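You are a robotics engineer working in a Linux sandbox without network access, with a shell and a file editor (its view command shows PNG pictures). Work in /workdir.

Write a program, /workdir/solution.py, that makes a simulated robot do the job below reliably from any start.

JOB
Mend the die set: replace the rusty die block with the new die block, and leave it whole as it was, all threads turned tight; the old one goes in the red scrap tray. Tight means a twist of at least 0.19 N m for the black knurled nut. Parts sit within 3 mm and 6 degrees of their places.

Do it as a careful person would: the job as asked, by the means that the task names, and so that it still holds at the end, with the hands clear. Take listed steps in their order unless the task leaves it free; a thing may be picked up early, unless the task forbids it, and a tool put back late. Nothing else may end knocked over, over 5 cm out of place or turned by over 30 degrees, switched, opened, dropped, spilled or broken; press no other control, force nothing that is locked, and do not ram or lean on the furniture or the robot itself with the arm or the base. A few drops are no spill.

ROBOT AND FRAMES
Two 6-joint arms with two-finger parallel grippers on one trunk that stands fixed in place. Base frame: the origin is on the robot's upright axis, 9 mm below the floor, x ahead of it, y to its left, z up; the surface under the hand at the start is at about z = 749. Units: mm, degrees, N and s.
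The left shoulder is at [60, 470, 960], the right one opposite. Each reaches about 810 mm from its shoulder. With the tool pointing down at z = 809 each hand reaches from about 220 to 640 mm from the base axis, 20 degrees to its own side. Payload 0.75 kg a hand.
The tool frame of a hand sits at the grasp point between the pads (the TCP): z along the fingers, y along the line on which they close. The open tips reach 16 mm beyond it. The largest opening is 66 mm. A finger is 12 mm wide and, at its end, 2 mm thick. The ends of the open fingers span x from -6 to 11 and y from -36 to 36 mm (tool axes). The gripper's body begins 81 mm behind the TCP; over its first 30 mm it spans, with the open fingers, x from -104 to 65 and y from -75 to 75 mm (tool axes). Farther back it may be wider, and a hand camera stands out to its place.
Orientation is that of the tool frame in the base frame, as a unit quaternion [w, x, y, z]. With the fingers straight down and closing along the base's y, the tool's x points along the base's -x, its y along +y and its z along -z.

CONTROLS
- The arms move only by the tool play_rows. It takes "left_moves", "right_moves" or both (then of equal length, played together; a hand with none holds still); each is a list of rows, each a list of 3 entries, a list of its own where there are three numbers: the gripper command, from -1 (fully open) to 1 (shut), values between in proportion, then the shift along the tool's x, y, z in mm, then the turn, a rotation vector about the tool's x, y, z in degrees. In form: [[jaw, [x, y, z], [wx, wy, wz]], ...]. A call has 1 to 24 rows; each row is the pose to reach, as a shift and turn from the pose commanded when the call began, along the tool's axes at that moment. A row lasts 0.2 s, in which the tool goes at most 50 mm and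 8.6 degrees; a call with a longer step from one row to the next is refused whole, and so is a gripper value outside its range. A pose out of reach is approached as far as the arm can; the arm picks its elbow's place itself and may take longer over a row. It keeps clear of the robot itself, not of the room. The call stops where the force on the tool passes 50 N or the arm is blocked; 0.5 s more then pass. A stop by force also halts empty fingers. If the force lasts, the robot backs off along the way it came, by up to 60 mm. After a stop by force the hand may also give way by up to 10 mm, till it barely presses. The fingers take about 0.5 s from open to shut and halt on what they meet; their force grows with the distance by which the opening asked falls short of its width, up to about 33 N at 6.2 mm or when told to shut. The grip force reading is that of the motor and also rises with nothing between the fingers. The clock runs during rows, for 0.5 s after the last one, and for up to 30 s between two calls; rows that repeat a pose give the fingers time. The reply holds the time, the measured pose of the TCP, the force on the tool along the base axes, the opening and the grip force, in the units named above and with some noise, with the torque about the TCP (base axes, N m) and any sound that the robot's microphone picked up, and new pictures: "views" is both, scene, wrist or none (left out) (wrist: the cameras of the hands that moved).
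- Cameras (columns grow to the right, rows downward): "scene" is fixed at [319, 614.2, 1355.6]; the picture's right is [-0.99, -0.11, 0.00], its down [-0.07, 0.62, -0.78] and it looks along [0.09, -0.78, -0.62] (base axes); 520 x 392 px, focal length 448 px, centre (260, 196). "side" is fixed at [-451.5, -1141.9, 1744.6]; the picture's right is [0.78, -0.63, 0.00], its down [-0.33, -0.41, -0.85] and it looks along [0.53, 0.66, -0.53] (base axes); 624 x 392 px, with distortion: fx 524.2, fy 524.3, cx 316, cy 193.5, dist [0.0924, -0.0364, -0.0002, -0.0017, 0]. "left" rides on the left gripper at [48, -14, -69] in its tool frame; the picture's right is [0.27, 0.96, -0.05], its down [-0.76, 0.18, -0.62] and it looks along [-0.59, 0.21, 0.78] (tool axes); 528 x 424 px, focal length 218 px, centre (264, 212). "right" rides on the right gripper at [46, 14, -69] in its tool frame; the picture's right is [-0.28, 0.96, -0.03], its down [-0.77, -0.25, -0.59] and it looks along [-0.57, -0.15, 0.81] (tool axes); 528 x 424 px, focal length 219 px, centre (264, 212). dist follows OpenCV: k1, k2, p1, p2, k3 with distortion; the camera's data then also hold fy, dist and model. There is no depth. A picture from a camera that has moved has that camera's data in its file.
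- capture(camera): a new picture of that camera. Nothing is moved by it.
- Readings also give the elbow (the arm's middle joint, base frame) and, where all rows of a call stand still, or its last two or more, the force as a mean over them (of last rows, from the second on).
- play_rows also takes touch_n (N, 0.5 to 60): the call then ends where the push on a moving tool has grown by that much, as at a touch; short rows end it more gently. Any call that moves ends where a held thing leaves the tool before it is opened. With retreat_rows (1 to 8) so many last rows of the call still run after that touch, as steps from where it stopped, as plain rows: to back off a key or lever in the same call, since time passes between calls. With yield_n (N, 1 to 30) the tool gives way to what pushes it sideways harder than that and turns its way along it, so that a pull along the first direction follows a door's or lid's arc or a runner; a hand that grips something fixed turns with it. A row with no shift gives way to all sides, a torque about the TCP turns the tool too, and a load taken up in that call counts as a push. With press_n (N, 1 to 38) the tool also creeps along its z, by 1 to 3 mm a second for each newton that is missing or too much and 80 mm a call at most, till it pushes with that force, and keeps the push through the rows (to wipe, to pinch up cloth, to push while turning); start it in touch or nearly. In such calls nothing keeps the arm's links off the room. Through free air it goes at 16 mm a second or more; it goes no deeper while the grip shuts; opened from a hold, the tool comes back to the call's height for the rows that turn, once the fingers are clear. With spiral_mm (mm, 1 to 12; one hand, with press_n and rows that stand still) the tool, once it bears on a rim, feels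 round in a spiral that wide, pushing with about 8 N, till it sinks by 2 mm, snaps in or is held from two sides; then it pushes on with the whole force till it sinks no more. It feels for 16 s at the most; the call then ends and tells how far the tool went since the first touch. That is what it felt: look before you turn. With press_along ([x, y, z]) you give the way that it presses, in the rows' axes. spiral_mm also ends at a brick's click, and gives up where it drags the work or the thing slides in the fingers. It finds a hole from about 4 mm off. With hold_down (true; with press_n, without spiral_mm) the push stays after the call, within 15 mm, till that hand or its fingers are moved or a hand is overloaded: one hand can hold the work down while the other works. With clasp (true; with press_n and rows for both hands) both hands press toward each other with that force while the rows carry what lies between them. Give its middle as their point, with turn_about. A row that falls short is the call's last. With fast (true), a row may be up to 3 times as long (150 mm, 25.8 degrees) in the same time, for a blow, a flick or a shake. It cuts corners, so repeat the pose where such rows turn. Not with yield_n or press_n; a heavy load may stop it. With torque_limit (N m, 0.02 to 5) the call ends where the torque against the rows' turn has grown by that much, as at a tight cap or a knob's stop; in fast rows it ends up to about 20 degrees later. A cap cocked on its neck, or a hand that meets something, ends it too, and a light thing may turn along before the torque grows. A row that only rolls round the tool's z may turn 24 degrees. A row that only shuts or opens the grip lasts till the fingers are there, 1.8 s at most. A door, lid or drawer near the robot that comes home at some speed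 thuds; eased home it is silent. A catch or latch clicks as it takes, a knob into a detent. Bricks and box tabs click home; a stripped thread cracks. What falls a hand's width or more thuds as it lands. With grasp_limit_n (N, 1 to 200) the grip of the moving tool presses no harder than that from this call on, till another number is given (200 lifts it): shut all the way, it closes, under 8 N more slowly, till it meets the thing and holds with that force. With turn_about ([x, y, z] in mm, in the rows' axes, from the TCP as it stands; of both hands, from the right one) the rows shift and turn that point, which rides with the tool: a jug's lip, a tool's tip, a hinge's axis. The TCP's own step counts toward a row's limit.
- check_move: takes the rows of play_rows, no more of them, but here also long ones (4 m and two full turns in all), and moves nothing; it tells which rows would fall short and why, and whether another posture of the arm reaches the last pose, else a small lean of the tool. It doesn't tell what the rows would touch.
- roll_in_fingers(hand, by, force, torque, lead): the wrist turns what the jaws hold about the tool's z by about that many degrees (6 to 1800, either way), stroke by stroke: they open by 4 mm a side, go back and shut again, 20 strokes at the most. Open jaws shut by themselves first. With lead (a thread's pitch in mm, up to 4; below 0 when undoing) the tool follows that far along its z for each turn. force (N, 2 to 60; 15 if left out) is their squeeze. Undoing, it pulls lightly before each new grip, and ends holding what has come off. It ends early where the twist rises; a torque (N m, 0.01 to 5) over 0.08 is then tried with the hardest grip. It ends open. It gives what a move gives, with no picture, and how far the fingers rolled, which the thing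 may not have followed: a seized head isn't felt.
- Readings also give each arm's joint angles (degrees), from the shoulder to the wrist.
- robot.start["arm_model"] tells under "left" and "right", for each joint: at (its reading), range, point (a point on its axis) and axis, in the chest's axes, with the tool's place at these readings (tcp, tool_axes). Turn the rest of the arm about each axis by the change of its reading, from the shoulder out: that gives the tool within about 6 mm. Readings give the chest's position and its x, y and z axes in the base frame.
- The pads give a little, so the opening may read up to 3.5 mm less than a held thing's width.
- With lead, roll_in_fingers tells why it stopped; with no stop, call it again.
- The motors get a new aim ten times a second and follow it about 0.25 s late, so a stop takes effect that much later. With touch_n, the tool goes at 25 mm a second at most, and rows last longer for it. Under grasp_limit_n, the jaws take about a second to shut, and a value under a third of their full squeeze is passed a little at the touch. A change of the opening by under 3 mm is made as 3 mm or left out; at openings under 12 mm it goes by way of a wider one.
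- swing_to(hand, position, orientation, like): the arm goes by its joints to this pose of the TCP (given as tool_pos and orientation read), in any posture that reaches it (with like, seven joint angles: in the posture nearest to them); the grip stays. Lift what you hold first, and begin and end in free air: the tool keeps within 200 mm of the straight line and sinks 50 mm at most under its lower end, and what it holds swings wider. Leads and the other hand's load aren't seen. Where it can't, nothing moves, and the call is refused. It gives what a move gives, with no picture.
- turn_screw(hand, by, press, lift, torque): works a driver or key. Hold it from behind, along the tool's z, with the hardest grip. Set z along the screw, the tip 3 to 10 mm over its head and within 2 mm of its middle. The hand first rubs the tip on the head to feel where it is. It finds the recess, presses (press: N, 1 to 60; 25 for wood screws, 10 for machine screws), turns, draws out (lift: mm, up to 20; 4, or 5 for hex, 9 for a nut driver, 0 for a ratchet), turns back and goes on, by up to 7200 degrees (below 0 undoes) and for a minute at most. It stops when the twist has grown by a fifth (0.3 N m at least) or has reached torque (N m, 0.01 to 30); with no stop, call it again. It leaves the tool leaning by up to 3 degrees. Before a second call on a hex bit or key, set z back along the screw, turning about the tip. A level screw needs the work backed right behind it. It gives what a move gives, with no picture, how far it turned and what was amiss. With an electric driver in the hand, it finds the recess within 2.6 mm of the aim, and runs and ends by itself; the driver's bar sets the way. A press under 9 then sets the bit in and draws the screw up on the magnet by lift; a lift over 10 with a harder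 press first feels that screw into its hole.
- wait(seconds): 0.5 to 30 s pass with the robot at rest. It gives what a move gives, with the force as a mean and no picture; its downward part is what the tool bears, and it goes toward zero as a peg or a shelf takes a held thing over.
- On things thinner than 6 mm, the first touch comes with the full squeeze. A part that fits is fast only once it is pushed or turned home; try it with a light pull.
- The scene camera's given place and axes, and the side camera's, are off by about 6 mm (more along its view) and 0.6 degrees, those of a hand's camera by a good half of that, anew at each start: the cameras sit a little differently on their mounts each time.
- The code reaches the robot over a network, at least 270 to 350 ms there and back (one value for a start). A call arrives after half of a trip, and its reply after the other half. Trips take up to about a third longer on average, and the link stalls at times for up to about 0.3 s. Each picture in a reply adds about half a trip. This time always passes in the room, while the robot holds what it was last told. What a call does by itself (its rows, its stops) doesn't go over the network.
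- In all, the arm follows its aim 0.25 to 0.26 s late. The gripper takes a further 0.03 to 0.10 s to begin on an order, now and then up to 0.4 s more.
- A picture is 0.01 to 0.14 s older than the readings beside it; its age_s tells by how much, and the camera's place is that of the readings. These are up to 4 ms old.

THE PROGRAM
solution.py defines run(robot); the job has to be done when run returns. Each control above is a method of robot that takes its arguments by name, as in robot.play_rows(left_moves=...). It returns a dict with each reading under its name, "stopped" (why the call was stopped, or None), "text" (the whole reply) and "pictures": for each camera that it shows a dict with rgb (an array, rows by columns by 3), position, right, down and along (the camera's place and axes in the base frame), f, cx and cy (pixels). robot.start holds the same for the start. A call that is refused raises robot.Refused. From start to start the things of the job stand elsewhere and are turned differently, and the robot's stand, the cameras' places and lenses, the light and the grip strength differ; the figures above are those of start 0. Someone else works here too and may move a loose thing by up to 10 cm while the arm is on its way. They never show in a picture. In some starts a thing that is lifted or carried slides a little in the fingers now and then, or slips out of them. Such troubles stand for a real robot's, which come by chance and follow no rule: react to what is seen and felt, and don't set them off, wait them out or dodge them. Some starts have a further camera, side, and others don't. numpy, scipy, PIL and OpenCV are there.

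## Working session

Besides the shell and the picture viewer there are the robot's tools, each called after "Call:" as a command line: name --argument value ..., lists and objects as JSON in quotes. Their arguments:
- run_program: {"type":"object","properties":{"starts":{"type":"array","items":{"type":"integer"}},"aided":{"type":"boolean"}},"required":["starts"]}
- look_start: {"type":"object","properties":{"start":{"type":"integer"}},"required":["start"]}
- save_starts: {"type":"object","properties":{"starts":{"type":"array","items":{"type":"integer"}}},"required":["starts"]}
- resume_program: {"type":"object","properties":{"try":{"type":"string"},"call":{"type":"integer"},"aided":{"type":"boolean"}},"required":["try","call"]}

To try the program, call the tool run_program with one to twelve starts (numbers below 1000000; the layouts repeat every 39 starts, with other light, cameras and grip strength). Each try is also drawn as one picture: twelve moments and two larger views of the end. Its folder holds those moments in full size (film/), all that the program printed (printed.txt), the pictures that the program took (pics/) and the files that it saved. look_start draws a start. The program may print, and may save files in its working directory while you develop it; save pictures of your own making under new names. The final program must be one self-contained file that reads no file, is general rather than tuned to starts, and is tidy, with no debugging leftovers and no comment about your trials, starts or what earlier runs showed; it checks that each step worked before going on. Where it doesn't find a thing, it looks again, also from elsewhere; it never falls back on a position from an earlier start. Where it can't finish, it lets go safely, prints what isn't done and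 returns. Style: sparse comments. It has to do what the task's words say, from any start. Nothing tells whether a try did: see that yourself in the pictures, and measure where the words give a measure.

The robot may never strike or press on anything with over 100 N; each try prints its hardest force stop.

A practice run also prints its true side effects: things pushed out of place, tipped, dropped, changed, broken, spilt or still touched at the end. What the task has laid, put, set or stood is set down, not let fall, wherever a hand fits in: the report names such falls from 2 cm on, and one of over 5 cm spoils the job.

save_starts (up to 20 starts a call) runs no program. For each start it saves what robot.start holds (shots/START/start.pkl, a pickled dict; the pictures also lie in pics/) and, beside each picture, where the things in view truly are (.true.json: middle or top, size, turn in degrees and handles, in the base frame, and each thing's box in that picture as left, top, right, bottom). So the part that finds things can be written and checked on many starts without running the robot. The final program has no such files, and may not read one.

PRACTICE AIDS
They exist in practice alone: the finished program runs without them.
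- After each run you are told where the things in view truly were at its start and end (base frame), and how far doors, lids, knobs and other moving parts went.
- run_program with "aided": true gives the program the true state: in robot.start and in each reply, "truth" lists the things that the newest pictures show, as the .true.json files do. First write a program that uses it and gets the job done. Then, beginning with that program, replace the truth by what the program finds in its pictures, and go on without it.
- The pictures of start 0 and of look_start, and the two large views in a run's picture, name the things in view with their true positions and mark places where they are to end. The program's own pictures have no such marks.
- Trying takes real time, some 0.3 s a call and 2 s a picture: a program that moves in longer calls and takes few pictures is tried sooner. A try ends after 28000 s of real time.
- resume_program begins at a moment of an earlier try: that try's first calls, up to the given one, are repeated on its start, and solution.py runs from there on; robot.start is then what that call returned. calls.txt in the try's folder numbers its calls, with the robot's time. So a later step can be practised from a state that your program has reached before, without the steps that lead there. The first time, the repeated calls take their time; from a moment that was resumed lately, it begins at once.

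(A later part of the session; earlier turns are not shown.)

```bash
cd /workdir && sed -n 1,480p dev/p6_job.py
```

```text
# ---------------------------------------------------------------- handling

DOWN = np.diag([-1.0, 1.0, -1.0])
PAD_X = 4.0
TRAVEL_HEIGHT = 110.0
SEATED = [0.25, 0.25, 0.2, 0.3, 0.1, 0.2]
ON_STUD = [0.2, 0.2, 0.6, 0.2, 0.2, 0.1]
ON_TABLE = [3, 3, 0.2, 0.2, 0.2, 2]
PUSHED = np.array([1.5, 1.5, 0, 0, 0, 0.7])
SLID = np.array([0.7, 0.03, 0.7, 0.1, 1.0, 0.05])
NOWHERE = frame([0, 0, 1e4])
LOOKOUTS = ((420, -180), (290, -180), (420, -420), (290, -420), (380, 20), (530, -300), (380, -620))


def tool(point, yaw, lean=0.0, pad=PAD_X):
    """The tool with its fingertips at the point and its camera looking toward yaw, leaning back from there."""
    return frame(point, rot_z(yaw) @ DOWN @ rot_y(-lean)) @ frame([-pad, 0, -TIP_Z])


def level(T):
    return frame(T[:3, 3], rot_z(heading(T[:, 0])))


def root(part):
    return root(part.parent) if isinstance(part.parent, Part) else part


class Bench:
    """Looking at, taking, carrying and fitting the parts."""

    def __init__(self, robot):
        self.world = world = World()
        self.left, self.right = Hand(robot, "left", world), Hand(robot, "right", world)
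        self.sole, self.retainer, self.tray = make_sole(), make_retainer(), make_tray()
        self.old = make_block("rusty die block", BROWNS, RUST, False)
        self.new = make_block("new die block", GREYS, STEEL, True)
        self.nuts, self.pins = [make_nut() for _ in STUDS], [make_pin() for _ in PINS]
        self.searches, self.lying_anyhow = Counter(), {self.new}
        for part in (self.sole, self.new, self.tray):
            world.put(part, None, NOWHERE, ON_TABLE)
        world.put(self.retainer, self.sole, frame([0, 0, RETAINER_SEAT]), SEATED)
        for nut, x in zip(self.nuts, STUDS):
            world.put(nut, self.sole, frame([x, 0, NUT_SEAT + 0.5]), ON_STUD)
        self.hand, self.calibrated, self.views = None, [], []

    def outward(self, point):
        return heading(point - self.hand.shoulder)

    def on_table(self, place):
        return frame([*place[:2], self.world.table], rot_z(place[2]))

    def across(self, pose):
        """The heading square to a part that leads away from the shoulder."""
        outward = self.outward(pose[:3, 3])
        return outward + wrap(heading(pose[:, 1]) - outward, 180)

    def go(self, goal, speed):
        hand = self.hand
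        for pace in (speed, 50, 50):
            if hand.move(goal, pace) and norm(difference(goal, hand.pose())[:3]) < 20:
                return
            DEBUG("SHORT", S.calls, difference(goal, hand.pose()))
        raise Failure(f"the {hand.name} arm is held up")

    def travel(self, goal, speed=180):
        """Go to the goal at a height that clears what is on the table, turning where it is nearer the robot."""
        hand, here = self.hand, self.hand.pose()
        far = difference(goal, here)
        if norm(far[:2]) > 15 or norm(far[3:]) > 10:
            height = self.world.table + TRAVEL_HEIGHT + 15 * hand.holds_bar
            start, end = (shifted(T, max(height - T[2, 3], 0) * UP) for T in (here, goal))
            stops = [start, end]
            if hand.holds_bar and max(start[0, 3], end[0, 3]) > 460 and abs(far[5]) > 20:
                back = np.array([max(start[0, 3], end[0, 3]) - 450, 0, 0])
                stops.insert(1, shifted(max(stops, key=lambda T: T[0, 3]), -back))
            for stop in stops:
                if min(norm(difference(stop, T)) for T in (hand.pose(), goal)) > 4:
                    self.go(stop, 55 if hand.holds_bar and stop is start else speed)
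        self.go(goal, speed)

    def face(self, point, orientation, distance, ahead=20):
        """Point the camera at a spot, leaning out as far as the arm's reach demands."""
        sideways = rot_z(self.outward(point))[:, 1]
        poses = [frame(point, rot(-lean * sideways) @ orientation[:3, :3]) @ frame([-ahead, 0, -distance])
                 for lean in range(0, 50, 3)]
        self.travel(max(poses, key=lambda T: min(self.hand.margin(T), 4)), 220)

    def picture(self):
        self.views.append(self.hand.view())
        return self.views[-1]

    def refit(self, view, part, loose):
        """Fit a part and all on it near its believed place; False if the picture doesn't bear that out."""
        world = self.world
        before = world.belief.snapshot()
        for factor in (1, 5):
            world.belief.loosen(part, factor * loose)
            found = world.fit(view, world.riders(part))
            SHOW(view, part, found)
            along = sum(match.good - 0.45 * match.seen for match in found.values())
            across = sum(match.cross_good - 0.4 * match.cross_seen for match in found.values())
            if along >= 0 and across >= -3:
                return True
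            world.belief.restore(before)
        DEBUG("LOST", part.name)
        return False

    def look(self, part):
        """Refresh the places of a loose part and of what the hand holds; False if the part isn't there."""
        view = self.picture()
        if self.hand.load is not None:
            self.refit(view, self.hand.load, SLID)
        return self.refit(view, part, PUSHED)

    def track(self, part):
        """Look at a loose part and search for it if it has been moved; True if the hand could stay."""
        there = self.look(part)
        if not there:
            self.search(part)
        return there

    def overlook(self, spot, height=375):
        self.face(np.r_[spot, self.world.table], DOWN, height, -10)
        return self.picture()

    def search(self, part):
        """Find a loose part from high up, and make sure of it from nearer by."""
        world, known = self.world, self.world.pose(part)
        rest = 12.0 * (part in self.lying_anyhow and not part.round)
        stations = [((x, y if self.hand is self.right else -y), 230 if part.round else 375) for x, y in LOOKOUTS]
        if part.origin is not NOWHERE:
            stations.insert(0, (known[:2, 3], 150 if part.round else 375))
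        for spot, height in stations:
            view = self.overlook(spot, height)
            before = world.belief.snapshot()
            if world.find(view, part, [min(spot[0], 400), spot[1]], 210, rest, 0.5):
                hint = level(world.pose(part))
                world.belief.restore(before)
                self.face(hint[:3, 3], rot_z(self.across(hint)) @ DOWN, 80 if part.round else 220)
                if world.find(self.picture(), part, hint[:3, 3], 40 if part.round else 130, rest):
                    if part is not self.sole and world.pose(part)[:3, 0] @ known[:3, 0] < 0:
                        part.origin = part.origin @ frame(R=rot_z(180))
                    self.searches[part] += 1
                    DEBUG("FOUND", part.name, difference(world.pose(part), known), TRUTH(self.hand, part.name))
                    return
        raise Failure(f"the {part.name} was not found")

    def sits(self, part, parent, origin):
        """Whether the pictures show the part on this seat; if so, that is where it is taken to be."""
        world, base = self.world, root(parent)
        world.put(part, None, NOWHERE, ON_TABLE)
        for turn in (None, 0, 60):
            if turn is not None:
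                self.face(world.point(parent, origin[:3, 3]), rot_z(self.across(world.pose(base)) + turn) @ DOWN, 75)
            if self.track(base):
                before = world.belief.snapshot()
                world.put(part, parent, origin, ON_STUD if part in self.nuts else SEATED)
                match = world.fit(self.views[-1], [part])[part]
                DEBUG("SITS", part.name, turn, match.good, match.seen, world.has_colour(self.views[-1], part), world.belief[part])
                if match.good > 0.5 * match.seen + 3 and world.has_colour(self.views[-1], part):
                    return True
                world.belief.restore(before)
                world.put(part, None, NOWHERE, ON_TABLE)
        return False

    def persist(self, part, action, seat=None):
        """Do an action on a part till it has worked, finding the part again if it gets away."""
        world, source = self.world, (part.parent, part.origin)
        for _ in range(4):
            try:
                action()
                if seat is None:
                    return
            except Dropped as trouble:
                print(trouble)
                DEBUG("DROPPED", S.calls, self.hand.pose()[:3, 3])
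                self.let_go(FULL_GAP)
            last = level(world.pose(part))
            if seat and self.sits(part, *seat):
                return
            if source[0] is None or not self.sits(part, *source):
                world.put(part, None, frame([*last[:2, 3], 0], last), ON_TABLE)
                self.lying_anyhow.add(part)
                self.search(part)
        raise Failure(f"the {part.name} kept getting away")

    def use(self, hand):
        """Work with this hand from now on; the first time, gauge its arm on the die set."""
        world = self.world
        if hand is not self.hand:
            self.hand = self.left if hand is self.right else self.right
            self.stand_clear()
            self.hand = hand
        if hand not in self.calibrated:
            known = world.pose(self.sole)
            self.search(self.sole)
            for distance, turn in ((100, 70), (80, -60)):
                across = self.across(world.pose(self.sole))
                self.face(world.point(self.sole, NUT_SEAT * UP), rot_z(across + turn) @ DOWN, distance)
                self.track(self.sole)
            miss = difference(known, world.pose(self.sole))[[0, 1, 5]]
            if self.calibrated and norm(miss * [1, 1, 8]) < 40:
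                world.belief.observe(self.sole, [0, 1, 5], miss, [2, 2, 0.5])
            self.calibrated.append(hand)

    def stand_clear(self):
        self.travel(frame([330, 0.9 * self.hand.shoulder[1], self.world.table + 300], DOWN), 220)

    def bar_grasp(self, height, *stations, hand=None, offsets=(0,), heavy=False):
        """The grasp of a bar, in its own frame, with which the arm reaches one pose of each station, and its merit."""
        hand, options = hand or self.hand, []
        for x in offsets:
            for yaw in (0, 180):
                for lean in range(0, 31, 5):
                    grasp = tool([x * self.world.scale, 0, height * self.world.scale + lean / 12], yaw, lean)
                    margin = min(max(hand.margin(T @ grasp) for T in poses) for poses in stations)
                    roll = abs(hand.solve(stations[-1][0] @ grasp)[5])
                    strain = heavy * sum(min(hand.overreach(T @ grasp) for T in poses) for poses in stations)
                    options.append((min(margin, 6) + 3 * min(margin - 1, 0) - strain / 12
                                    - lean / 20 - abs(x) / 60 - roll / 300, grasp))
        return max(options, key=lambda option: option[0])

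    def approach(self, part, grasp, opening, hover=40):
        """Bring the open fingers over the part, following it if it has been moved."""
        self.hand.opening = opening
        for _ in range(4):
            self.travel(shifted(grasp(), hover * UP))
            if self.track(root(part)) and norm(difference(shifted(grasp(), hover * UP), self.hand.pose())) < 8:
                return
        raise Failure(f"the hand did not get over the {part.name}")

    def spans(self, part):
        return abs(self.hand.gap + 1.5 - self.world.scale * part.size[1]) < 3

    def settle(self, goal):
        """Bring the fingertips to the goal as nearly as friction allows; False if they stay at another height."""
        hand = self.hand
        for _ in range(4):
            miss = difference(goal, hand.pose())
            if norm(miss[:2]) > 3 or abs(miss[2]) > 1.5 or norm(miss[3:5]) > 1.2:
                hand.move(goal, 45)
        hand.aim(goal, tolerance=0.14)
        return abs(difference(goal, hand.pose())[2]) < 2.6

    def take(self, part, grasp, opening, hover=40):
        hand = self.hand
        for _ in range(4):
            self.approach(part, grasp, opening, hover)
            goal = grasp()
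            if self.settle(goal):
                hand.grip(0)
                DEBUG("take", part.name, difference(hand.pose(), goal), hand.gap)
                if self.spans(part):
                    return
                hand.grip(opening)
            DEBUG("RETAKE", difference(hand.pose(), goal))
        raise Failure(f"the fingers did not get hold of the {part.name}")

    def carry(self, part):
        """From now on the part rides in the fingers, which have squared it up."""
        hand, world = self.hand, self.world
        held = inv(hand.pose()) @ world.pose(part)
        up = unit(held[:3, 2] * [1, 0, 1])
        side = np.array([0, 1.0 if part.round else np.sign(held[1, 1]), 0])
        world.put(part, hand, frame(held[:3, 3] * [1, 0, 1], np.c_[np.cross(side, up), side, up]),
                  [0.5, 0.15, 0.7, 0.5, 0.7, 0.4])
        hand.bear(part)

    def lift(self, part, height):
        """Raise the part along its own upright, drawing it nearer if the shoulder is too weak."""
        hand = self.hand
        self.carry(part)
        up, top = self.world.pose(part)[:3, 2], hand.pose()[2, 3] + height
        for _ in range(5):
            start = hand.pose()
            hand.move(shifted(start, 22 * up), 40)
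            if hand.pose()[2, 3] < start[2, 3] + 8:
                hand.move(shifted(start, 32 * up), 40)
            if hand.pose()[2, 3] > start[2, 3] + 8:
                if hand.pose()[2, 3] < top - 4:
                    self.go(shifted(start, (top - start[2, 3]) * up), 40)
                return
            DEBUG("WEAK", hand.overreach(start))
            hand.move(shifted(start, -20 * rot_z(self.outward(start[:3, 3]))[:, 0]), 30, learn=False)
        raise Failure(f"the {part.name} could not be lifted")

    def placing(self, pose):
        """The tool's pose at which the held part has this pose."""
        return pose @ inv(self.world.pose(self.hand.load)) @ self.hand.pose()

    def let_go(self, opening, rise=45):
        hand = self.hand
        if hand.load is not None and hand.load.parent is hand:
            self.world.hand_over(hand.load, None, ON_TABLE)
        hand.bear(None)
        hand.relax()
        hand.grip(opening)
        hand.move(shifted(hand.pose(), rise * UP), 80)

    def resting(self, place, floor):
        """The tool's pose at which the held part lies at the place, whichever way round is handier."""
        hand = self.hand
        spot = np.r_[place[:2], self.world.table + floor - 1]
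        yaws = [place[2], place[2] + 180] if hand.holds_bar else [self.outward(spot)]
        return max((self.placing(frame(spot, rot_z(yaw))) for yaw in yaws),
                   key=lambda T: min(hand.margin(T), 6) - abs(hand.solve(T)[5] - hand.joints[5]) / 200)

    def set_down(self, place, opening=44, floor=0.0):
        hand, world, part = self.hand, self.world, self.hand.load
        goal = self.resting(place, floor)
        self.travel(shifted(goal, 25 * UP), 130)
        hand.move(goal, 40)
        if hand.pose()[2, 3] > goal[2, 3] + 3:
            hand.move(goal, 30)
        DEBUG("set", part.name, difference(hand.pose(), goal), hand.gap)
        rest = level(world.pose(part))
        rest[2, 3] = floor
        world.put(part, None, rest, ON_TABLE)
        self.let_go(opening)

    def hover(self, pose):
        """Bring the held part to a pose over the die set, and look at both."""
        for _ in range(3):
            self.travel(self.placing(pose()), 130)
            if self.track(self.sole):
                return
        raise Failure("the die set could not be made out")

    def line_up(self, pose, point, look=True):
        """Hover with the held part just above a pose, aimed at it; gives the tool's goal."""
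        hand = self.hand
        for attempt in range(4):
            above = shifted(self.placing(pose()), 4 * UP)
            miss = difference(above, hand.pose())
            if norm(miss[:2]) > 3 or not -3 < miss[2] < 1.5 or norm(miss[3:5]) > 1.0 or abs(miss[5]) > 5:
                hand.move(above, 30)
            if look and not attempt:
                self.look(self.sole)
        goal = self.placing(pose())
        hand.aim(goal, point())
        DEBUG("  line", difference(goal, hand.pose()), hand.correction(goal, point())[3:])
        return goal

    def lower(self, goal, point, beyond):
        """Go down with the shoulder alone, so that no other joint has to break loose; gives the joints' aim."""
        hand, start = self.hand, self.hand.joints.copy()
        drop = hand.correction(shifted(goal, -beyond * UP), point) * SHOULDER
        hand.follow([start + t * drop for t in np.linspace(0.2, 1, 5)], learn=False)
        return start + drop

    def enter(self, goal, point, depth):
        """Lower the held part onto its opening, rubbing round till it sinks in."""
        hand, pressing = self.hand, self.lower(goal, point, depth + 2)
        for radius in (0.3, 0.55, None):
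            sunk = goal[2, 3] - hand.pose()[2, 3]
            DEBUG("  enter", round(sunk, 1), hand.force)
            if sunk > depth or radius is None:
                return sunk > depth
            circle = [radius * np.array([0, 0, 0, 1.5 * np.sin(a), np.cos(a), 1.5 * np.sin(a / 2)])
                      for a in np.arange(22) * np.pi / 3.6] + [np.zeros(6)]
            hand.follow([pressing + wiggle for wiggle in circle], learn=False)

    def fit_on(self, seat, entries, tip=0.0):
        """Put the held part on its seat; entries are the heights over it at which it must slip into a fit."""
        hand, world, part = self.hand, self.world, self.hand.load

        def point():
            return apply(inv(hand.pose()), world.point(part, tip * UP))

        for _ in range(4):
            self.hover(lambda: shifted(seat(), (entries[0] * world.scale + 14) * UP))
            for height in entries:
                goal = self.line_up(lambda: shifted(seat(), height * world.scale * UP), point)
                if not self.enter(goal, point(), 3.0):
                    break
            else:
                for _ in range(3):
                    hand.move(self.placing(shifted(seat(), -2 * UP)), 25)
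                    DEBUG("  seat", difference(hand.pose(), self.placing(seat())), hand.force)
                    if world.pose(part)[2, 3] < seat()[2, 3] + 1.5:
                        return
        raise Failure(f"the {part.name} would not go onto its seat")


# ---------------------------------------------------------------- the job

STROKE = 150.0
NUT_PIVOT = np.array([2.5, 0, TIP_Z])
ROLL_FRICTION = 0.06  # N m of the torque reading that the wrist's own friction makes up
ENOUGH_TWIST, AMPLE_TWIST = 0.27, 0.36  # N m, where 0.19 is asked for


class Repair(Bench):
    def __init__(self, robot):
        super().__init__(robot)
        self.table, self.parking = None, {}

    def survey(self):
        world = self.world
        self.use(self.right)
        self.overlook(LOOKOUTS[1])
        self.search(self.new)
        self.table = Table(world, self.views, self.sole, self.left, self.right)
        new = world.pose(self.new)
        self.slide_set(self.table.work_place(abs(wrap(heading(new[:, 0]) - self.outward(new[:3, 3]), 180)) < 22), 1)
        self.use(self.right)
        self.face(world.point(self.sole, NUT_SEAT * UP), rot_z(self.across(world.pose(self.sole))) @ DOWN, 100)
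        self.track(self.sole)
        places, _ = self.table.arrange(as_place(world.pose(self.sole)))
        self.parking = dict(zip([self.old, self.retainer] + self.nuts, places))
        DEBUG("parking", places, _)

    def drag(self, part, there):
        """Slide what the fingers grip over the table."""
        hand, world = self.hand, self.world
        held = inv(hand.pose()) @ world.pose(part)
        goal = there @ inv(held)
        hand.move(goal, 50, learn=False)
        lag = hand.solve(goal) - hand.joints
        hand.follow([hand.solve(goal)], rest=2, push=np.clip(lag * [1, 0, 1, 0, 0, 1], -5, 5), learn=False)
        DEBUG("slid", lag, difference(hand.pose(), goal), hand.force, hand.gap)
        hand.relax()
        moved = level(hand.pose() @ held)
        moved[2, 3] = 0
        world.put(part, None, moved, ON_TABLE)

    def slide_set(self, place, tolerance):
        """Slide the whole die set by its retainer, gripping it where it is far from its place."""
        world = self.world
        for attempt in range(4):
            here, there = world.pose(self.sole), self.on_table(place)
            misses = {x: norm(apply(there, [x, 0, 0]) - apply(here, [x, 0, 0])) for x in (0, -92, 92)}
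            DEBUG("slide", difference(there, here), misses)
            if max(misses.values()) < tolerance:
                return
            offsets = [x for x in misses if not attempt or misses[x] > 0.4 * max(misses.values())]
            grasps = {hand: self.bar_grasp(RETAINER_SEAT - 4, [there], [here], hand=hand, offsets=offsets)
                      for hand in (self.left, self.right)}
            hand = max(grasps, key=lambda hand: grasps[hand][0] + (hand is self.hand))
            merit, grasp = grasps[hand]
            if merit < -12:
                return
            self.use(hand)
            self.take(self.retainer, lambda: world.pose(self.sole) @ grasp, 50)
            self.drag(self.sole, there)
            self.let_go(50, 60)
            self.track(self.sole)
            tolerance = max(tolerance, 12)

    def nut_grasp(self, nut, roll):
        point = self.world.point(nut, 4.4 * UP)
        return tool(point, self.outward(point) - roll, pad=NUT_PIVOT[0])

    def rubs(self, margin):
        """Whether the fingertips are down on the retainer, or within this margin of it."""
        return self.hand.pose()[2, 3] - TIP_Z < self.world.point(self.sole, NUT_SEAT * UP)[2] + margin

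    def is_loose(self):
        """Whether what the fingers hold follows a light pull."""
        hand, height = self.hand, self.hand.pose()[2, 3]
        for pull in (6, 9):
            hand.follow([hand.joints], push=hand.bearing(-pull), learn=False)
            rise = hand.pose()[2, 3] - height
            DEBUG("  rise", round(rise, 1), hand.force[2], hand.gap)
            if not 0.5 < rise < 2.2:
                break
        hand.relax()
        return rise > 2.2

    def regrip(self, nut, roll, travel):
        """Bring the fingers round a nut that has moved so far up its stud, and shut them for the next stroke."""
        hand, world = self.hand, self.world
        nut.origin[2, 3] = np.clip(nut.origin[2, 3] + travel, NUT_SEAT, STUD_TOP)
        world.belief.loosen(nut, [0, 0, 0.3, 0, 0, 0])
        hand.grip(42)
        if self.rubs(1.5):
            DEBUG("LOW")
            self.settle(shifted(hand.pose(), 8 * UP))
        hand.roll(roll, NUT_PIVOT)
        if self.look(self.sole) and self.settle(self.nut_grasp(nut, roll)):
```

```bash
cd /workdir && sed -n 480,720p dev/p6_job.py; cat dev/dbg.py
```

```text
        if self.look(self.sole) and self.settle(self.nut_grasp(nut, roll)):
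            hand.grip(0)
        if not self.spans(nut):
            hand.grip(44)
            self.take(nut, lambda: self.nut_grasp(nut, roll), 44, 30)

    def unscrew(self, nut):
        self.take(nut, lambda: self.nut_grasp(nut, STROKE), 44, 30)
        for _ in range(16):
            self.hand.roll(-STROKE, NUT_PIVOT)
            if self.spans(nut) and self.is_loose() and self.spans(nut):
                return
            self.regrip(nut, STROKE, 0.8)
        raise Failure("a nut would not come off")

    def park_nut(self, nut):
        if nut.parent is self.sole:
            self.unscrew(nut)
        else:
            self.take(nut, lambda: self.nut_grasp(nut, 0), 44)
        self.lift(nut, 15)
        self.set_down(self.parking[nut])

    def take_off(self, bar, height, rise):
        world, place = self.world, self.parking[bar]
        ends = [self.on_table(place + [0, 0, turn]) for turn in (0, 180)]
        self.take(bar, lambda: world.pose(bar) @ self.bar_grasp(
            height, ends, [world.pose(bar)], heavy=bar is self.old)[1], 46)
        self.lift(bar, rise)
        self.look(self.sole)
        self.set_down(place)

    def take_apart(self):
        for nut in self.nuts:
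            self.persist(nut, lambda: self.park_nut(nut))
        CHECK(self, "nuts")
        self.persist(self.retainer, lambda: self.take_off(self.retainer, 1.0, 25))
        self.world.put(self.old, self.sole, frame([0, 0, SOLE_TOP]), SEATED)
        for pin, x in zip(self.pins, PINS):
            self.world.put(pin, self.old, frame([x, 0, BLOCK_HEIGHT]), SEATED)
        self.persist(self.old, lambda: self.take_off(self.old, 3, 60))

    def slot_depth(self, view):
        """How strongly a line shows along the middle of the new block's side that faces the camera."""
        T = self.world.to_camera(view, self.new)
        z, x = np.meshgrid(np.arange(3, 12.1, 0.5), np.arange(-100, 100, 0.5), indexing="ij")
        pixels = view.pixels(apply(T, np.stack([x, np.full_like(x, 11 * np.sign(inv(T)[1, 3])), z], -1)))
        side = cv2.remap(np.float32(view.rgb).mean(2), np.float32(pixels), None, cv2.INTER_CUBIC)
        side = np.log(cv2.blur(side, (13, 1))[:, view.shows(pixels[-1])] + 10)
        below, above = side[:-12] - side[6:-6], side[12:] - side[6:-6]
        line = np.minimum(abs(below), abs(above)) * (below * above > 0)
        return np.percentile(line, 40, axis=1).max() if line.size else 0.0

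    def read_new_block(self):
        """Set the new block's frame so that its slotted side is the one meant to face the label."""
        world, new, depths = self.world, self.new, []
        for _ in range(5):
            pose = world.pose(new)
            away = np.sign(np.cos(np.radians(heading(pose[:, 1]) - self.across(pose))))
            self.face(world.point(new, BLOCK_HEIGHT * UP), pose @ tool(UP, 90 * away, 14 + 14 * len(depths)), 70, 0)
            if not self.track(new):
                depths = []
                continue
            depths.append(self.slot_depth(self.views[-1]))
            if len(depths) == 2:
                if (min(depths) > 0.015) != (away > 0):
                    new.origin = new.origin @ frame(R=rot_z(180))
                DEBUG("slot", np.round(depths, 3), as_place(world.pose(new)))
                return
        raise Failure("the slot of the new die block could not be seen")

    def mount_new_block(self):
        world, new = self.world, self.new

        def seat():
            return world.seat(self.sole, 0, SOLE_TOP)

        for _ in range(3):
            self.read_new_block()
            searches = self.searches[new]
            self.take(new, lambda: world.pose(new) @ self.bar_grasp(3.5, [world.pose(new)], [seat()], heavy=True)[1], 40)
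            if self.searches[new] == searches:
                self.lift(new, 30)
                self.fit_on(seat, [STUD_TOP - SOLE_TOP, RETAINER_SEAT - SOLE_TOP])
                return self.let_go(40, 60)
            self.let_go(40)
        raise Failure("the new die block would not stay in its place")

    def fit_new_block(self):
        self.persist(self.new, self.mount_new_block, (self.sole, frame([0, 0, SOLE_TOP])))

    def move_pin(self, pin, x):
        world, hand = self.world, self.hand

        def grasp(point, lean):
            return tool(point + (3 + lean / 12) * UP, self.outward(point), lean)

        def seat():
            point = world.point(self.new, [x, 0, BLOCK_HEIGHT])
            return frame(point, rot_z(self.outward(point)))

        def take():
            ends = world.pose(pin)[:3, 3], seat()[:3, 3]
            lean = max(range(0, 25, 4), key=lambda lean: min(6, *(hand.margin(grasp(end, lean)) for end in ends)))
            return grasp(ends[0], lean)

        self.take(pin, take, 30)
        self.lift(pin, 22)
        self.fit_on(seat, [PIN_SHANK], -PIN_SHANK)
        self.let_go(30)

    def move_pins(self):
        same_way = np.sign(self.world.pose(self.old)[:3, 0] @ self.world.pose(self.new)[:3, 0])
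        for pin, x in zip(self.pins, same_way * np.array(PINS)):
            self.persist(pin, lambda: self.move_pin(pin, x), (self.new, frame([x, 0, BLOCK_HEIGHT])))

    def mount_retainer(self):
        world, retainer = self.world, self.retainer
        turns = [frame([0, 0, RETAINER_SEAT], rot_z(turn)) for turn in (0, 180)]

        def seat(turn):
            return world.seat(self.sole, 0, RETAINER_SEAT) @ frame(R=turn)

        self.take(retainer, lambda: world.pose(retainer) @ self.bar_grasp(
            1.5, [seat(turn) for turn in turns], [world.pose(retainer)])[1], 44)
        self.lift(retainer, 30)
        turn = min(turns, key=lambda turn: abs(self.hand.solve(self.placing(seat(turn)))[5]))
        self.fit_on(lambda: seat(turn), [STUD_TOP - RETAINER_SEAT])
        self.let_go(44)

    def fit_retainer(self):
        self.persist(self.retainer, self.mount_retainer, (self.sole, frame([0, 0, RETAINER_SEAT])))
        self.retainer.outlines[1:] = stud_tips()

    def start_nut(self, nut, x):
        """Set the nut on its stud and turn it till its thread holds."""
        world, hand = self.world, self.hand

        def seat():
            point = world.point(self.sole, [x, 0, STUD_TOP])
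            return frame(point, rot_z(self.outward(point) + STROKE))

        def point():
            return apply(inv(hand.pose()), world.pose(nut)[:3, 3])

        self.take(nut, lambda: self.nut_grasp(nut, 0), 44)
        self.lift(nut, 20)
        for roll in (0, -50, 50, 0, -90, 90, 0):
            self.hover(lambda: shifted(seat(), 18 * UP) @ frame(R=rot_z(-STROKE - roll)))
            goal = self.line_up(seat, point, look=False)
            self.lower(goal, point(), 4)
            DEBUG("  on", difference(hand.pose(), goal), hand.force)
            hand.roll(STROKE, point(), 14, hand.bearing(3))
            DEBUG("  rolled", hand.pose()[2, 3] - goal[2, 3], hand.moment, TRUTH(hand, "black knurled nut"))
            if not self.is_loose():
                hand.bear(None)
                world.put(nut, self.sole, frame([x, 0, STUD_TOP - 1.5]), ON_STUD)
                return
        raise Failure("a nut would not catch on its thread")

    def tighten(self):
        """Turn on in small steps, bearing down more and more so that the die set stays; True once it is tight."""
        hand, twists = self.hand, [0.0, 0.0]
        command = np.r_[(hand.joints - hand.sag)[:5], hand.inverse(hand.command)[5]]
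        for step in range(6):
            command[5] += 5.0
            if command[5] > JOINT_HIGH[5] or not hand.play([command + hand.bearing(4 + 4 * step)]) or self.rubs(0.8):
                break
            twists.append(hand.moment[2] - ROLL_FRICTION)
            DEBUG("  tight", hand.moment, hand.gap, TRUTH(hand, "black knurled nut"), TRUTH(hand, "die set sole"))
            if min(twists[-2:]) > AMPLE_TWIST or min(twists[-3:]) > ENOUGH_TWIST:
                return True
            if twists[-1] < 0.07:
                break
        hand.relax()
        return False

    def run_down(self, nut):
        """Spin the nut down its thread, in short turns once it may come to its seat."""
        hand, turned = self.hand, 0
        while turned < 3600:
            if hand.joints[5] > STROKE - 8 or not self.spans(nut) or self.rubs(1.2):
                self.regrip(nut, -STROKE, -0.8)
            angle = 2 * STROKE if turned < 500 else 20
            hand.roll(min(hand.joints[5] + angle, STROKE), NUT_PIVOT, min(angle / 1.9, 22))
            turned += angle
            if hand.moment[2] > ROLL_FRICTION + 0.1 and self.spans(nut):
                DEBUG("  snug", turned, hand.moment, hand.gap, TRUTH(hand, "black knurled nut"), TRUTH(hand, "die set sole"))
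                if self.tighten():
                    return self.let_go(44)
        raise Failure("a nut did not come tight")

    def screw_nuts_on(self):
        for nut, x in zip(self.nuts, STUDS):
            self.persist(nut, lambda: self.start_nut(nut, x))
            self.run_down(nut)
            if not self.sits(nut, self.sole, frame([x, 0, NUT_SEAT])):
                raise Failure("a nut is fast but was not seen down on the retainer")

    def in_tray(self):
        ends = apply(inv(self.world.pose(self.tray)), self.world.point(self.old, [[-118, 0, 0], [118, 0, 0]]))
        return (abs(ends) < self.world.scale * np.array([146, 58, 16])).all()

    def carry_to_tray(self):
        world, old, tray = self.world, self.old, self.tray
        if self.in_tray():
            return
        ends = [world.pose(tray) @ frame(R=rot_z(turn)) for turn in (0, 180)]
        room = self.table.distances([(as_place(world.pose(self.sole)), SOLE_ROOM)])

        def nearer():
            return self.on_table(self.table.take_off(as_place(world.pose(old))[None], room)[0][0])

        self.take(old, lambda: world.pose(old) @ self.bar_grasp(3, ends, [nearer()], [world.pose(old)], heavy=True)[1], 50)
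        DEBUG("nearer", difference(nearer(), world.pose(old)))
        if norm(difference(nearer(), world.pose(old))[:2]) > 5:
            self.drag(old, nearer())
        DEBUG("overreach", self.hand.overreach(self.hand.pose()))
        self.lift(old, 30)
        for _ in range(3):
            self.travel(self.resting(as_place(world.pose(tray)), 70), 130)
            if self.track(tray):
                break
        self.set_down(as_place(world.pose(tray)), 40, 4 * world.scale)
        DEBUG("TRAY", self.look(tray), self.refit(self.views[-1], old, PUSHED), self.in_tray())

    def scrap_old_block(self):
        self.use(self.left)
        self.search(self.tray)
        self.persist(self.old, self.carry_to_tray)

    def put_set_back(self):
        self.slide_set(self.table.home, 20)
        self.stand_clear()


STEPS = ("survey", "take_apart", "fit_new_block", "move_pins", "fit_retainer", "screw_nuts_on", "scrap_old_block", "put_set_back")
import os,pickle,builtins,traceback
def DEBUG(*a): print(*a)
for _f in sorted(os.listdir('/workdir/dev')):
    if _f[0]=='p' and _f[1].isdigit() and _f.endswith('.py'): exec(compile(open('/workdir/dev/'+_f).read(),'/workdir/dev/'+_f,'exec'))
np.set_printoptions(precision=2,suppress=True,linewidth=200)
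class Fake: pass
def draw(view,found,text='',im=None):
    if im is None: im=cv2.resize(view.rgb[...,::-1],None,fx=2,fy=2,interpolation=cv2.INTER_CUBIC)
    for m in found.values():
        for at,good in m.marks:
            for u,g in zip(at,good): cv2.circle(im,(int(2*u[0]+1),int(2*u[1]+1)),1,(0,255,255) if g else (0,0,255),-1)
    cv2.putText(im,text,(4,40),0,.7,(255,0,255),2)
    return im
def tr(r,name): return [(*[int(c) for c in t['centre']],int(t['yaw']),t['tilt']) for t in r.get('truth') or [] if t['name']==name and 'centre' in t]
def TRUTH(hand,name): return tr(S.reply,{'nut':'black knurled nut','die set':'die set sole','retainer':'blue retainer','scrap tray':'red scrap tray'}.get(name,name))
S=Fake();S.view=None;S.n=0;S.calls=0;S.time=0;S.job=None
def SHOW(view,part,found):
    if view is not S.view: S.view,S.im=view,None;S.n=S.calls
    S.im=draw(view,found,im=S.im);cv2.imwrite(f'f{S.n:03d}.jpg',S.im)
    w=S.job.world;pickle.dump((view.rgb,view.f,{(p.name,i):w.to_camera(view,p) for i,p in enumerate(w.parts)}),open(f'v{S.n:03d}.pkl','wb'))
    print(f'   f{S.n:03d}',' '.join(f'{p.name.split()[0]}:{m.good}/{m.seen}'+(f'(x{m.cross_good}/{m.cross_seen})' if not p.round else '') for p,m in found.items() if m.seen),w.belief[part] if part.parent is not None else '')
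def CHECK(job,name):
    rb=job.left.robot;views=job.views;job.views=[];job.left.robot=job.right.robot=None
    pickle.dump((job,S.calls),open(f'ck_{name}.pkl','wb'));job.views=views;job.left.robot=job.right.robot=rb
    print(f'== {name} done: call {S.calls} t {S.time:.0f} k {job.world.scale:.3f}')
class Spy:
    def __init__(s,r): s.r=r;s.start=r.start;s.Refused=r.Refused;s.t=open('trace.txt','w',buffering=1)
    def __getattr__(s,n):
        def f(**k):
            o=S.reply=getattr(s.r,n)(**k);S.calls+=1;S.time=o.get('time',S.time)
            for l in o['text'].split('\n'):
                if any(x in l for x in('sound','heard','thud','click','crack','left the','slip')): print('  TEXT',S.calls,l[:200])
            for name in('left','right'):
                if name+'_moves' in k and S.job:
                    h=getattr(S.job,name);rows=k[name+'_moves'];c=h.command@frame(rows[-1][1],rot(rows[-1][2]))
                    w,x,y,z=o[name+'_orientation'];m=frame(o[name+'_tool_pos'],Rotation.from_quat([x,y,z,w]).as_matrix());q=h.inverse(m)
                    who='<'.join(fr.name for fr in traceback.extract_stack()[::-1][2:6])
                    builtins.print(S.calls,name[0],f'n{len(rows)} j{rows[-1][0]:.1f}','p',m[:3,3].round(1),'q',q.round(1),'q-c',wrap(q-h.inverse(c)),'sag',h.sag,'g',o[name+'_finger_gap'],o[name+'_finger_force'],'F',o[name+'_ft_force'],'M',o[name+'_moment'],who,file=s.t)
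                    if o['stopped'] or 'short' in o['text']: builtins.print('   !!',o['stopped'],'|',[l for l in o['text'].split('\n') if 'short' in l],file=s.t)
            return o
        return f
def dev_run(robot,resume=None,until=None):
    robot=Spy(robot);steps=list(STEPS)
    if resume:
        job,S.calls=pickle.load(open(f'/workdir/runs/{resume[0]}/ck_{resume[1]}.pkl','rb'));job.left.robot=job.right.robot=robot;steps=steps[steps.index(resume[1])+1:]
        for a,b in[(job.sole,make_sole()),(job.retainer,make_retainer()),(job.tray,make_tray()),(job.new,make_block('n',GREYS,STEEL,True)),(job.old,make_block('o',BROWNS,RUST,False))]+[(p,make_pin()) for p in job.pins]+[(p,make_nut()) for p in job.nuts]: a.outlines,a.solids=b.outlines,b.solids
        if 'fit_retainer' not in steps: job.retainer.outlines[1:]=stud_tips()
    else: job=Repair(robot)
    S.job=job
    try:
        for st in steps:
            getattr(job,st)();CHECK(job,st)
            if st==until:break
    except Exception as e:
        print(traceback.format_exc());builtins.print('FAILED',st,S.calls,repr(e))
if 'runs' in os.getcwd():
    _log=open('log.txt','w',buffering=1)
    def print(*a,**k): builtins.print(*a,**k,file=_log)
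```

Call:
run_program --starts '[11,23,32,3,5,14]' --aided true

```text
start 11: the program ran to its end; ended at 616 s after 353 calls; force stops 0; side effects: ds pin1 is still touched; picture: runs/023_start11/film.png
truly, at the start (base frame, mm): die set sole middle [471.0, -155.0, 776.0], turned -167.0 degrees; new die block middle [495.0, -456.0, 767.0], turned 5.0 degrees; punch pin middle [471.0, -155.0, 774.0], turned -167.0 degrees; punch pin middle [370.0, -178.0, 774.0], turned -167.0 degrees; blue retainer middle [471.0, -155.0, 793.0], turned -167.0 degrees; black knurled nut middle [522.0, -143.0, 805.0], turned -167.0 degrees; black knurled nut middle [421.0, -166.0, 805.0], turned -88.0 degrees; rusty die block middle [471.0, -155.0, 766.0], turned -167.0 degrees; red scrap tray top [599.0, 126.0, 753.0], turned -95.0 degrees; red scrap tray middle [599.0, 126.0, 766.0], turned -95.0 degrees; spares board middle [512.0, -526.0, 759.0], turned -112.0 degrees; die set leaflet middle [736.0, -199.0, 882.0], turned -100.0 degrees
truly, at the end (base frame, mm): die set sole middle [447.0, -204.0, 776.0], turned -174.0 degrees; new die block middle [447.0, -204.0, 766.0], turned -174.0 degrees; punch pin middle [551.0, -193.0, 787.0], turned 108.0 degrees; punch pin middle [418.0, -36.0, 764.0], turned 118.0 degrees; punch pin middle [371.0, 56.0, 764.0], turned 118.0 degrees; blue retainer middle [450.0, -277.0, 753.0], turned -174.0 degrees; black knurled nut middle [402.0, -131.0, 756.0], turned -24.0 degrees; black knurled nut middle [506.0, -330.0, 756.0], turned 22.0 degrees; rusty die block middle [419.0, -36.0, 756.0], turned 117.0 degrees; red scrap tray top [599.0, 126.0, 753.0], turned -95.0 degrees; die set leaflet middle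 [736.0, -199.0, 882.0], turned -100.0 degrees; red scrap tray middle [599.0, 126.0, 766.0], turned -95.0 degrees; spares board middle [512.0, -526.0, 759.0], turned -112.0 degrees
FAILED move_pins 353 Failure('the punch pin would not go onto its seat')

start 23: the program ran to its end; ended at 629 s after 357 calls; force stops 0; side effects: ds pin2 is still touched; picture: runs/023_start23/film.png
truly, at the start (base frame, mm): die set sole middle [380.0, 5.0, 768.0], turned -85.0 degrees; new die block middle [509.0, -183.0, 760.0], turned -112.0 degrees; blue retainer middle [380.0, 5.0, 786.0], turned -85.0 degrees; black knurled nut middle [375.0, 56.0, 797.0], turned -85.0 degrees; black knurled nut middle [385.0, -46.0, 799.0], turned -126.0 degrees; rusty die block middle [380.0, 5.0, 758.0], turned -85.0 degrees; red scrap tray top [552.0, 372.0, 746.0], turned -96.0 degrees; red scrap tray middle [552.0, 372.0, 758.0], turned -96.0 degrees; spares board middle [468.0, -301.0, 752.0], turned -61.0 degrees; die set leaflet middle [747.0, 4.0, 874.0], turned -90.0 degrees
truly, at the end (base frame, mm): die set sole middle [373.0, -102.0, 768.0], turned -119.0 degrees; new die block middle [372.0, -102.0, 758.0], turned -119.0 degrees; punch pin middle [376.0, -98.0, 780.0], turned -113.0 degrees; punch pin middle [289.0, -136.0, 757.0], turned -101.0 degrees; blue retainer middle [341.0, -434.0, 746.0], turned 112.0 degrees; black knurled nut middle [441.0, -135.0, 749.0], turned -69.0 degrees; black knurled nut middle [521.0, -453.0, 749.0], turned -25.0 degrees; rusty die block middle [309.0, -36.0, 749.0], turned -102.0 degrees; red scrap tray top [552.0, 372.0, 746.0], turned -96.0 degrees; spares board middle [467.0, -301.0, 752.0], turned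 -61.0 degrees; die set leaflet middle [747.0, 4.0, 874.0], turned -90.0 degrees; red scrap tray middle [552.0, 372.0, 758.0], turned -96.0 degrees
FAILED move_pins 357 Failure('the punch pin would not go onto its seat')

start 32: the program ran to its end; ended at 1082 s after 623 calls; force stops 0; side effects: none; picture: runs/023_start32/film.png
truly, at the start (base frame, mm): die set sole middle [456.0, -200.0, 770.0], turned -136.0 degrees; new die block middle [330.0, -460.0, 762.0], turned 164.0 degrees; punch pin middle [533.0, -125.0, 768.0], turned -136.0 degrees; punch pin middle [456.0, -200.0, 768.0], turned -136.0 degrees; punch pin middle [380.0, -275.0, 768.0], turned -136.0 degrees; blue retainer middle [456.0, -200.0, 788.0], turned -136.0 degrees; black knurled nut middle [495.0, -163.0, 800.0], turned -136.0 degrees; black knurled nut middle [418.0, -238.0, 800.0], turned -136.0 degrees; rusty die block middle [456.0, -200.0, 759.0], turned -136.0 degrees; red scrap tray top [582.0, 158.0, 746.0], turned -53.0 degrees; spares board middle [369.0, -542.0, 753.0], turned -100.0 degrees; red scrap tray middle [582.0, 158.0, 759.0], turned -53.0 degrees; die set leaflet middle [712.0, -237.0, 875.0], turned -95.0 degrees
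truly, at the end (base frame, mm): die set sole middle [451.0, -199.0, 770.0], turned -124.0 degrees; new die block middle [451.0, -199.0, 759.0], turned -124.0 degrees; punch pin middle [511.0, -110.0, 768.0], turned -103.0 degrees; punch pin middle [451.0, -199.0, 768.0], turned -96.0 degrees; punch pin middle [390.0, -288.0, 768.0], turned -97.0 degrees; blue retainer middle [451.0, -199.0, 788.0], turned -124.0 degrees; black knurled nut middle [429.0, -87.0, 750.0], turned 42.0 degrees; black knurled nut middle [321.0, -249.0, 750.0], turned 29.0 degrees; rusty die block middle [353.0, -94.0, 750.0], turned -82.0 degrees; red scrap tray top [582.0, 158.0, 746.0], turned -53.0 degrees; die set leaflet middle [712.0, -237.0, 875.0], turned -95.0 degrees; spares board middle [370.0, -542.0, 753.0], turned -100.0 degrees
FAILED fit_retainer 623 Failure('the retainer kept getting away')

start 3: the program ran to its end; ended at 570 s after 317 calls; force stops 0; side effects: none; picture: runs/023_start3/film.png
truly, at the start (base frame, mm): die set sole middle [436.0, -3.0, 776.0], turned -26.0 degrees; new die block middle [420.0, -287.0, 768.0], turned 165.0 degrees; punch pin middle [342.0, 43.0, 774.0], turned -26.0 degrees; punch pin middle [436.0, -3.0, 774.0], turned -26.0 degrees; punch pin middle [529.0, -48.0, 774.0], turned -26.0 degrees; blue retainer middle [436.0, -3.0, 793.0], turned -26.0 degrees; black knurled nut middle [389.0, 20.0, 805.0], turned -26.0 degrees; black knurled nut middle [482.0, -25.0, 805.0], turned 121.0 degrees; rusty die block middle [436.0, -3.0, 766.0], turned -26.0 degrees; red scrap tray top [477.0, 233.0, 753.0], turned -99.0 degrees; red scrap tray middle [477.0, 233.0, 766.0], turned -99.0 degrees; spares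 board middle [480.0, -342.0, 759.0], turned -78.0 degrees; die set leaflet middle [759.0, -39.0, 882.0], turned -88.0 degrees
truly, at the end (base frame, mm): die set sole middle [424.0, -106.0, 776.0], turned -25.0 degrees; new die block middle [425.0, -105.0, 766.0], turned -25.0 degrees; punch pin middle [331.0, -61.0, 774.0], turned -42.0 degrees; punch pin middle [401.0, -10.0, 764.0], turned -32.0 degrees; punch pin middle [490.0, -65.0, 764.0], turned -32.0 degrees; blue retainer middle [466.0, -511.0, 753.0], turned 2.0 degrees; black knurled nut middle [385.0, -176.0, 756.0], turned 176.0 degrees; black knurled nut middle [324.0, -141.0, 756.0], turned 38.0 degrees; rusty die block middle [402.0, -10.0, 756.0], turned -32.0 degrees; red scrap tray top [477.0, 233.0, 753.0], turned -99.0 degrees; spares board middle [480.0, -342.0, 759.0], turned -78.0 degrees; red scrap tray middle [477.0, 233.0, 766.0], turned -99.0 degrees
FAILED move_pins 317 Failure('the punch pin was not found')

start 5: the program ran to its end; ended at 927 s after 511 calls; force stops 0; side effects: none; picture: runs/023_start5/film.png
truly, at the start (base frame, mm): die set sole middle [424.0, -141.0, 775.0], turned -43.0 degrees; new die block middle [379.0, -473.0, 766.0], turned -151.0 degrees; punch pin middle [341.0, -64.0, 773.0], turned -43.0 degrees; punch pin middle [424.0, -141.0, 773.0], turned -43.0 degrees; punch pin middle [507.0, -219.0, 773.0], turned -43.0 degrees; blue retainer middle [424.0, -141.0, 794.0], turned -43.0 degrees; black knurled nut middle [382.0, -103.0, 807.0], turned 119.0 degrees; black knurled nut middle [465.0, -180.0, 807.0], turned -43.0 degrees; rusty die block middle [424.0, -141.0, 764.0], turned -43.0 degrees; red scrap tray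 top [514.0, 181.0, 750.0], turned -85.0 degrees; red scrap tray middle [514.0, 181.0, 764.0], turned -85.0 degrees; die set leaflet middle [724.0, -174.0, 878.0], turned -93.0 degrees; spares board middle [452.0, -547.0, 757.0], turned -80.0 degrees
truly, at the end (base frame, mm): die set sole middle [423.0, -142.0, 775.0], turned -43.0 degrees; new die block middle [424.0, -142.0, 764.0], turned -43.0 degrees; punch pin middle [506.0, -220.0, 773.0], turned 123.0 degrees; punch pin middle [424.0, -142.0, 773.0], turned 141.0 degrees; punch pin middle [341.0, -64.0, 773.0], turned 130.0 degrees; blue retainer middle [424.0, -141.0, 794.0], turned -43.0 degrees; black knurled nut middle [289.0, -234.0, 754.0], turned 30.0 degrees; black knurled nut middle [363.0, -290.0, 754.0], turned 168.0 degrees; rusty die block middle [447.0, -43.0, 754.0], turned 133.0 degrees; red scrap tray top [514.0, 181.0, 750.0], turned -85.0 degrees; die set leaflet middle [724.0, -174.0, 878.0], turned -93.0 degrees; red scrap tray middle [514.0, 181.0, 764.0], turned -85.0 degrees
FAILED fit_retainer 511 Failure('the retainer kept getting away')

start 14: the program ran to its end; ended at 689 s after 434 calls; force stops 8, the hardest at 54 N; side effects: ds block is still touched; ds body is still touched; picture: runs/023_start14/film.png
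truly, at the start (base frame, mm): die set sole middle [395.0, 36.0, 775.0], turned -99.0 degrees; new die block middle [484.0, -288.0, 767.0], turned -37.0 degrees; punch pin middle [411.0, 140.0, 773.0], turned -99.0 degrees; blue retainer middle [395.0, 36.0, 793.0], turned -99.0 degrees; black knurled nut middle [403.0, 88.0, 806.0], turned 56.0 degrees; black knurled nut middle [388.0, -15.0, 804.0], turned -99.0 degrees; rusty die block middle [395.0, 36.0, 765.0], turned -99.0 degrees; red scrap tray top [440.0, 288.0, 752.0], turned -92.0 degrees; spares board middle [419.0, -314.0, 758.0], turned -85.0 degrees; red scrap tray middle [440.0, 288.0, 765.0], turned -92.0 degrees; die set leaflet middle [692.0, -19.0, 881.0], turned -90.0 degrees
truly, at the end (base frame, mm): die set sole middle [330.0, -47.0, 775.0], turned -111.0 degrees; new die block middle [331.0, -47.0, 765.0], turned -111.0 degrees; punch pin middle [369.0, 50.0, 773.0], turned -110.0 degrees; punch pin middle [331.0, -47.0, 773.0], turned -111.0 degrees; punch pin middle [293.0, -144.0, 773.0], turned -112.0 degrees; blue retainer middle [405.0, -63.0, 753.0], turned -107.0 degrees; black knurled nut middle [440.0, -130.0, 756.0], turned -138.0 degrees; black knurled nut middle [507.0, -108.0, 756.0], turned 3.0 degrees; rusty die block middle [258.0, -7.0, 756.0], turned -100.0 degrees; red scrap tray top [440.0, 288.0, 752.0], turned -92.0 degrees; spares board middle [419.0, -314.0, 758.0], turned -85.0 degrees; red scrap tray middle [440.0, 288.0, 765.0], turned -92.0 degrees; die set leaflet middle [692.0, -19.0, 881.0], turned -90.0 degrees
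FAILED move_pins 434 Failure('the fingers did not get hold of the punch pin')
```

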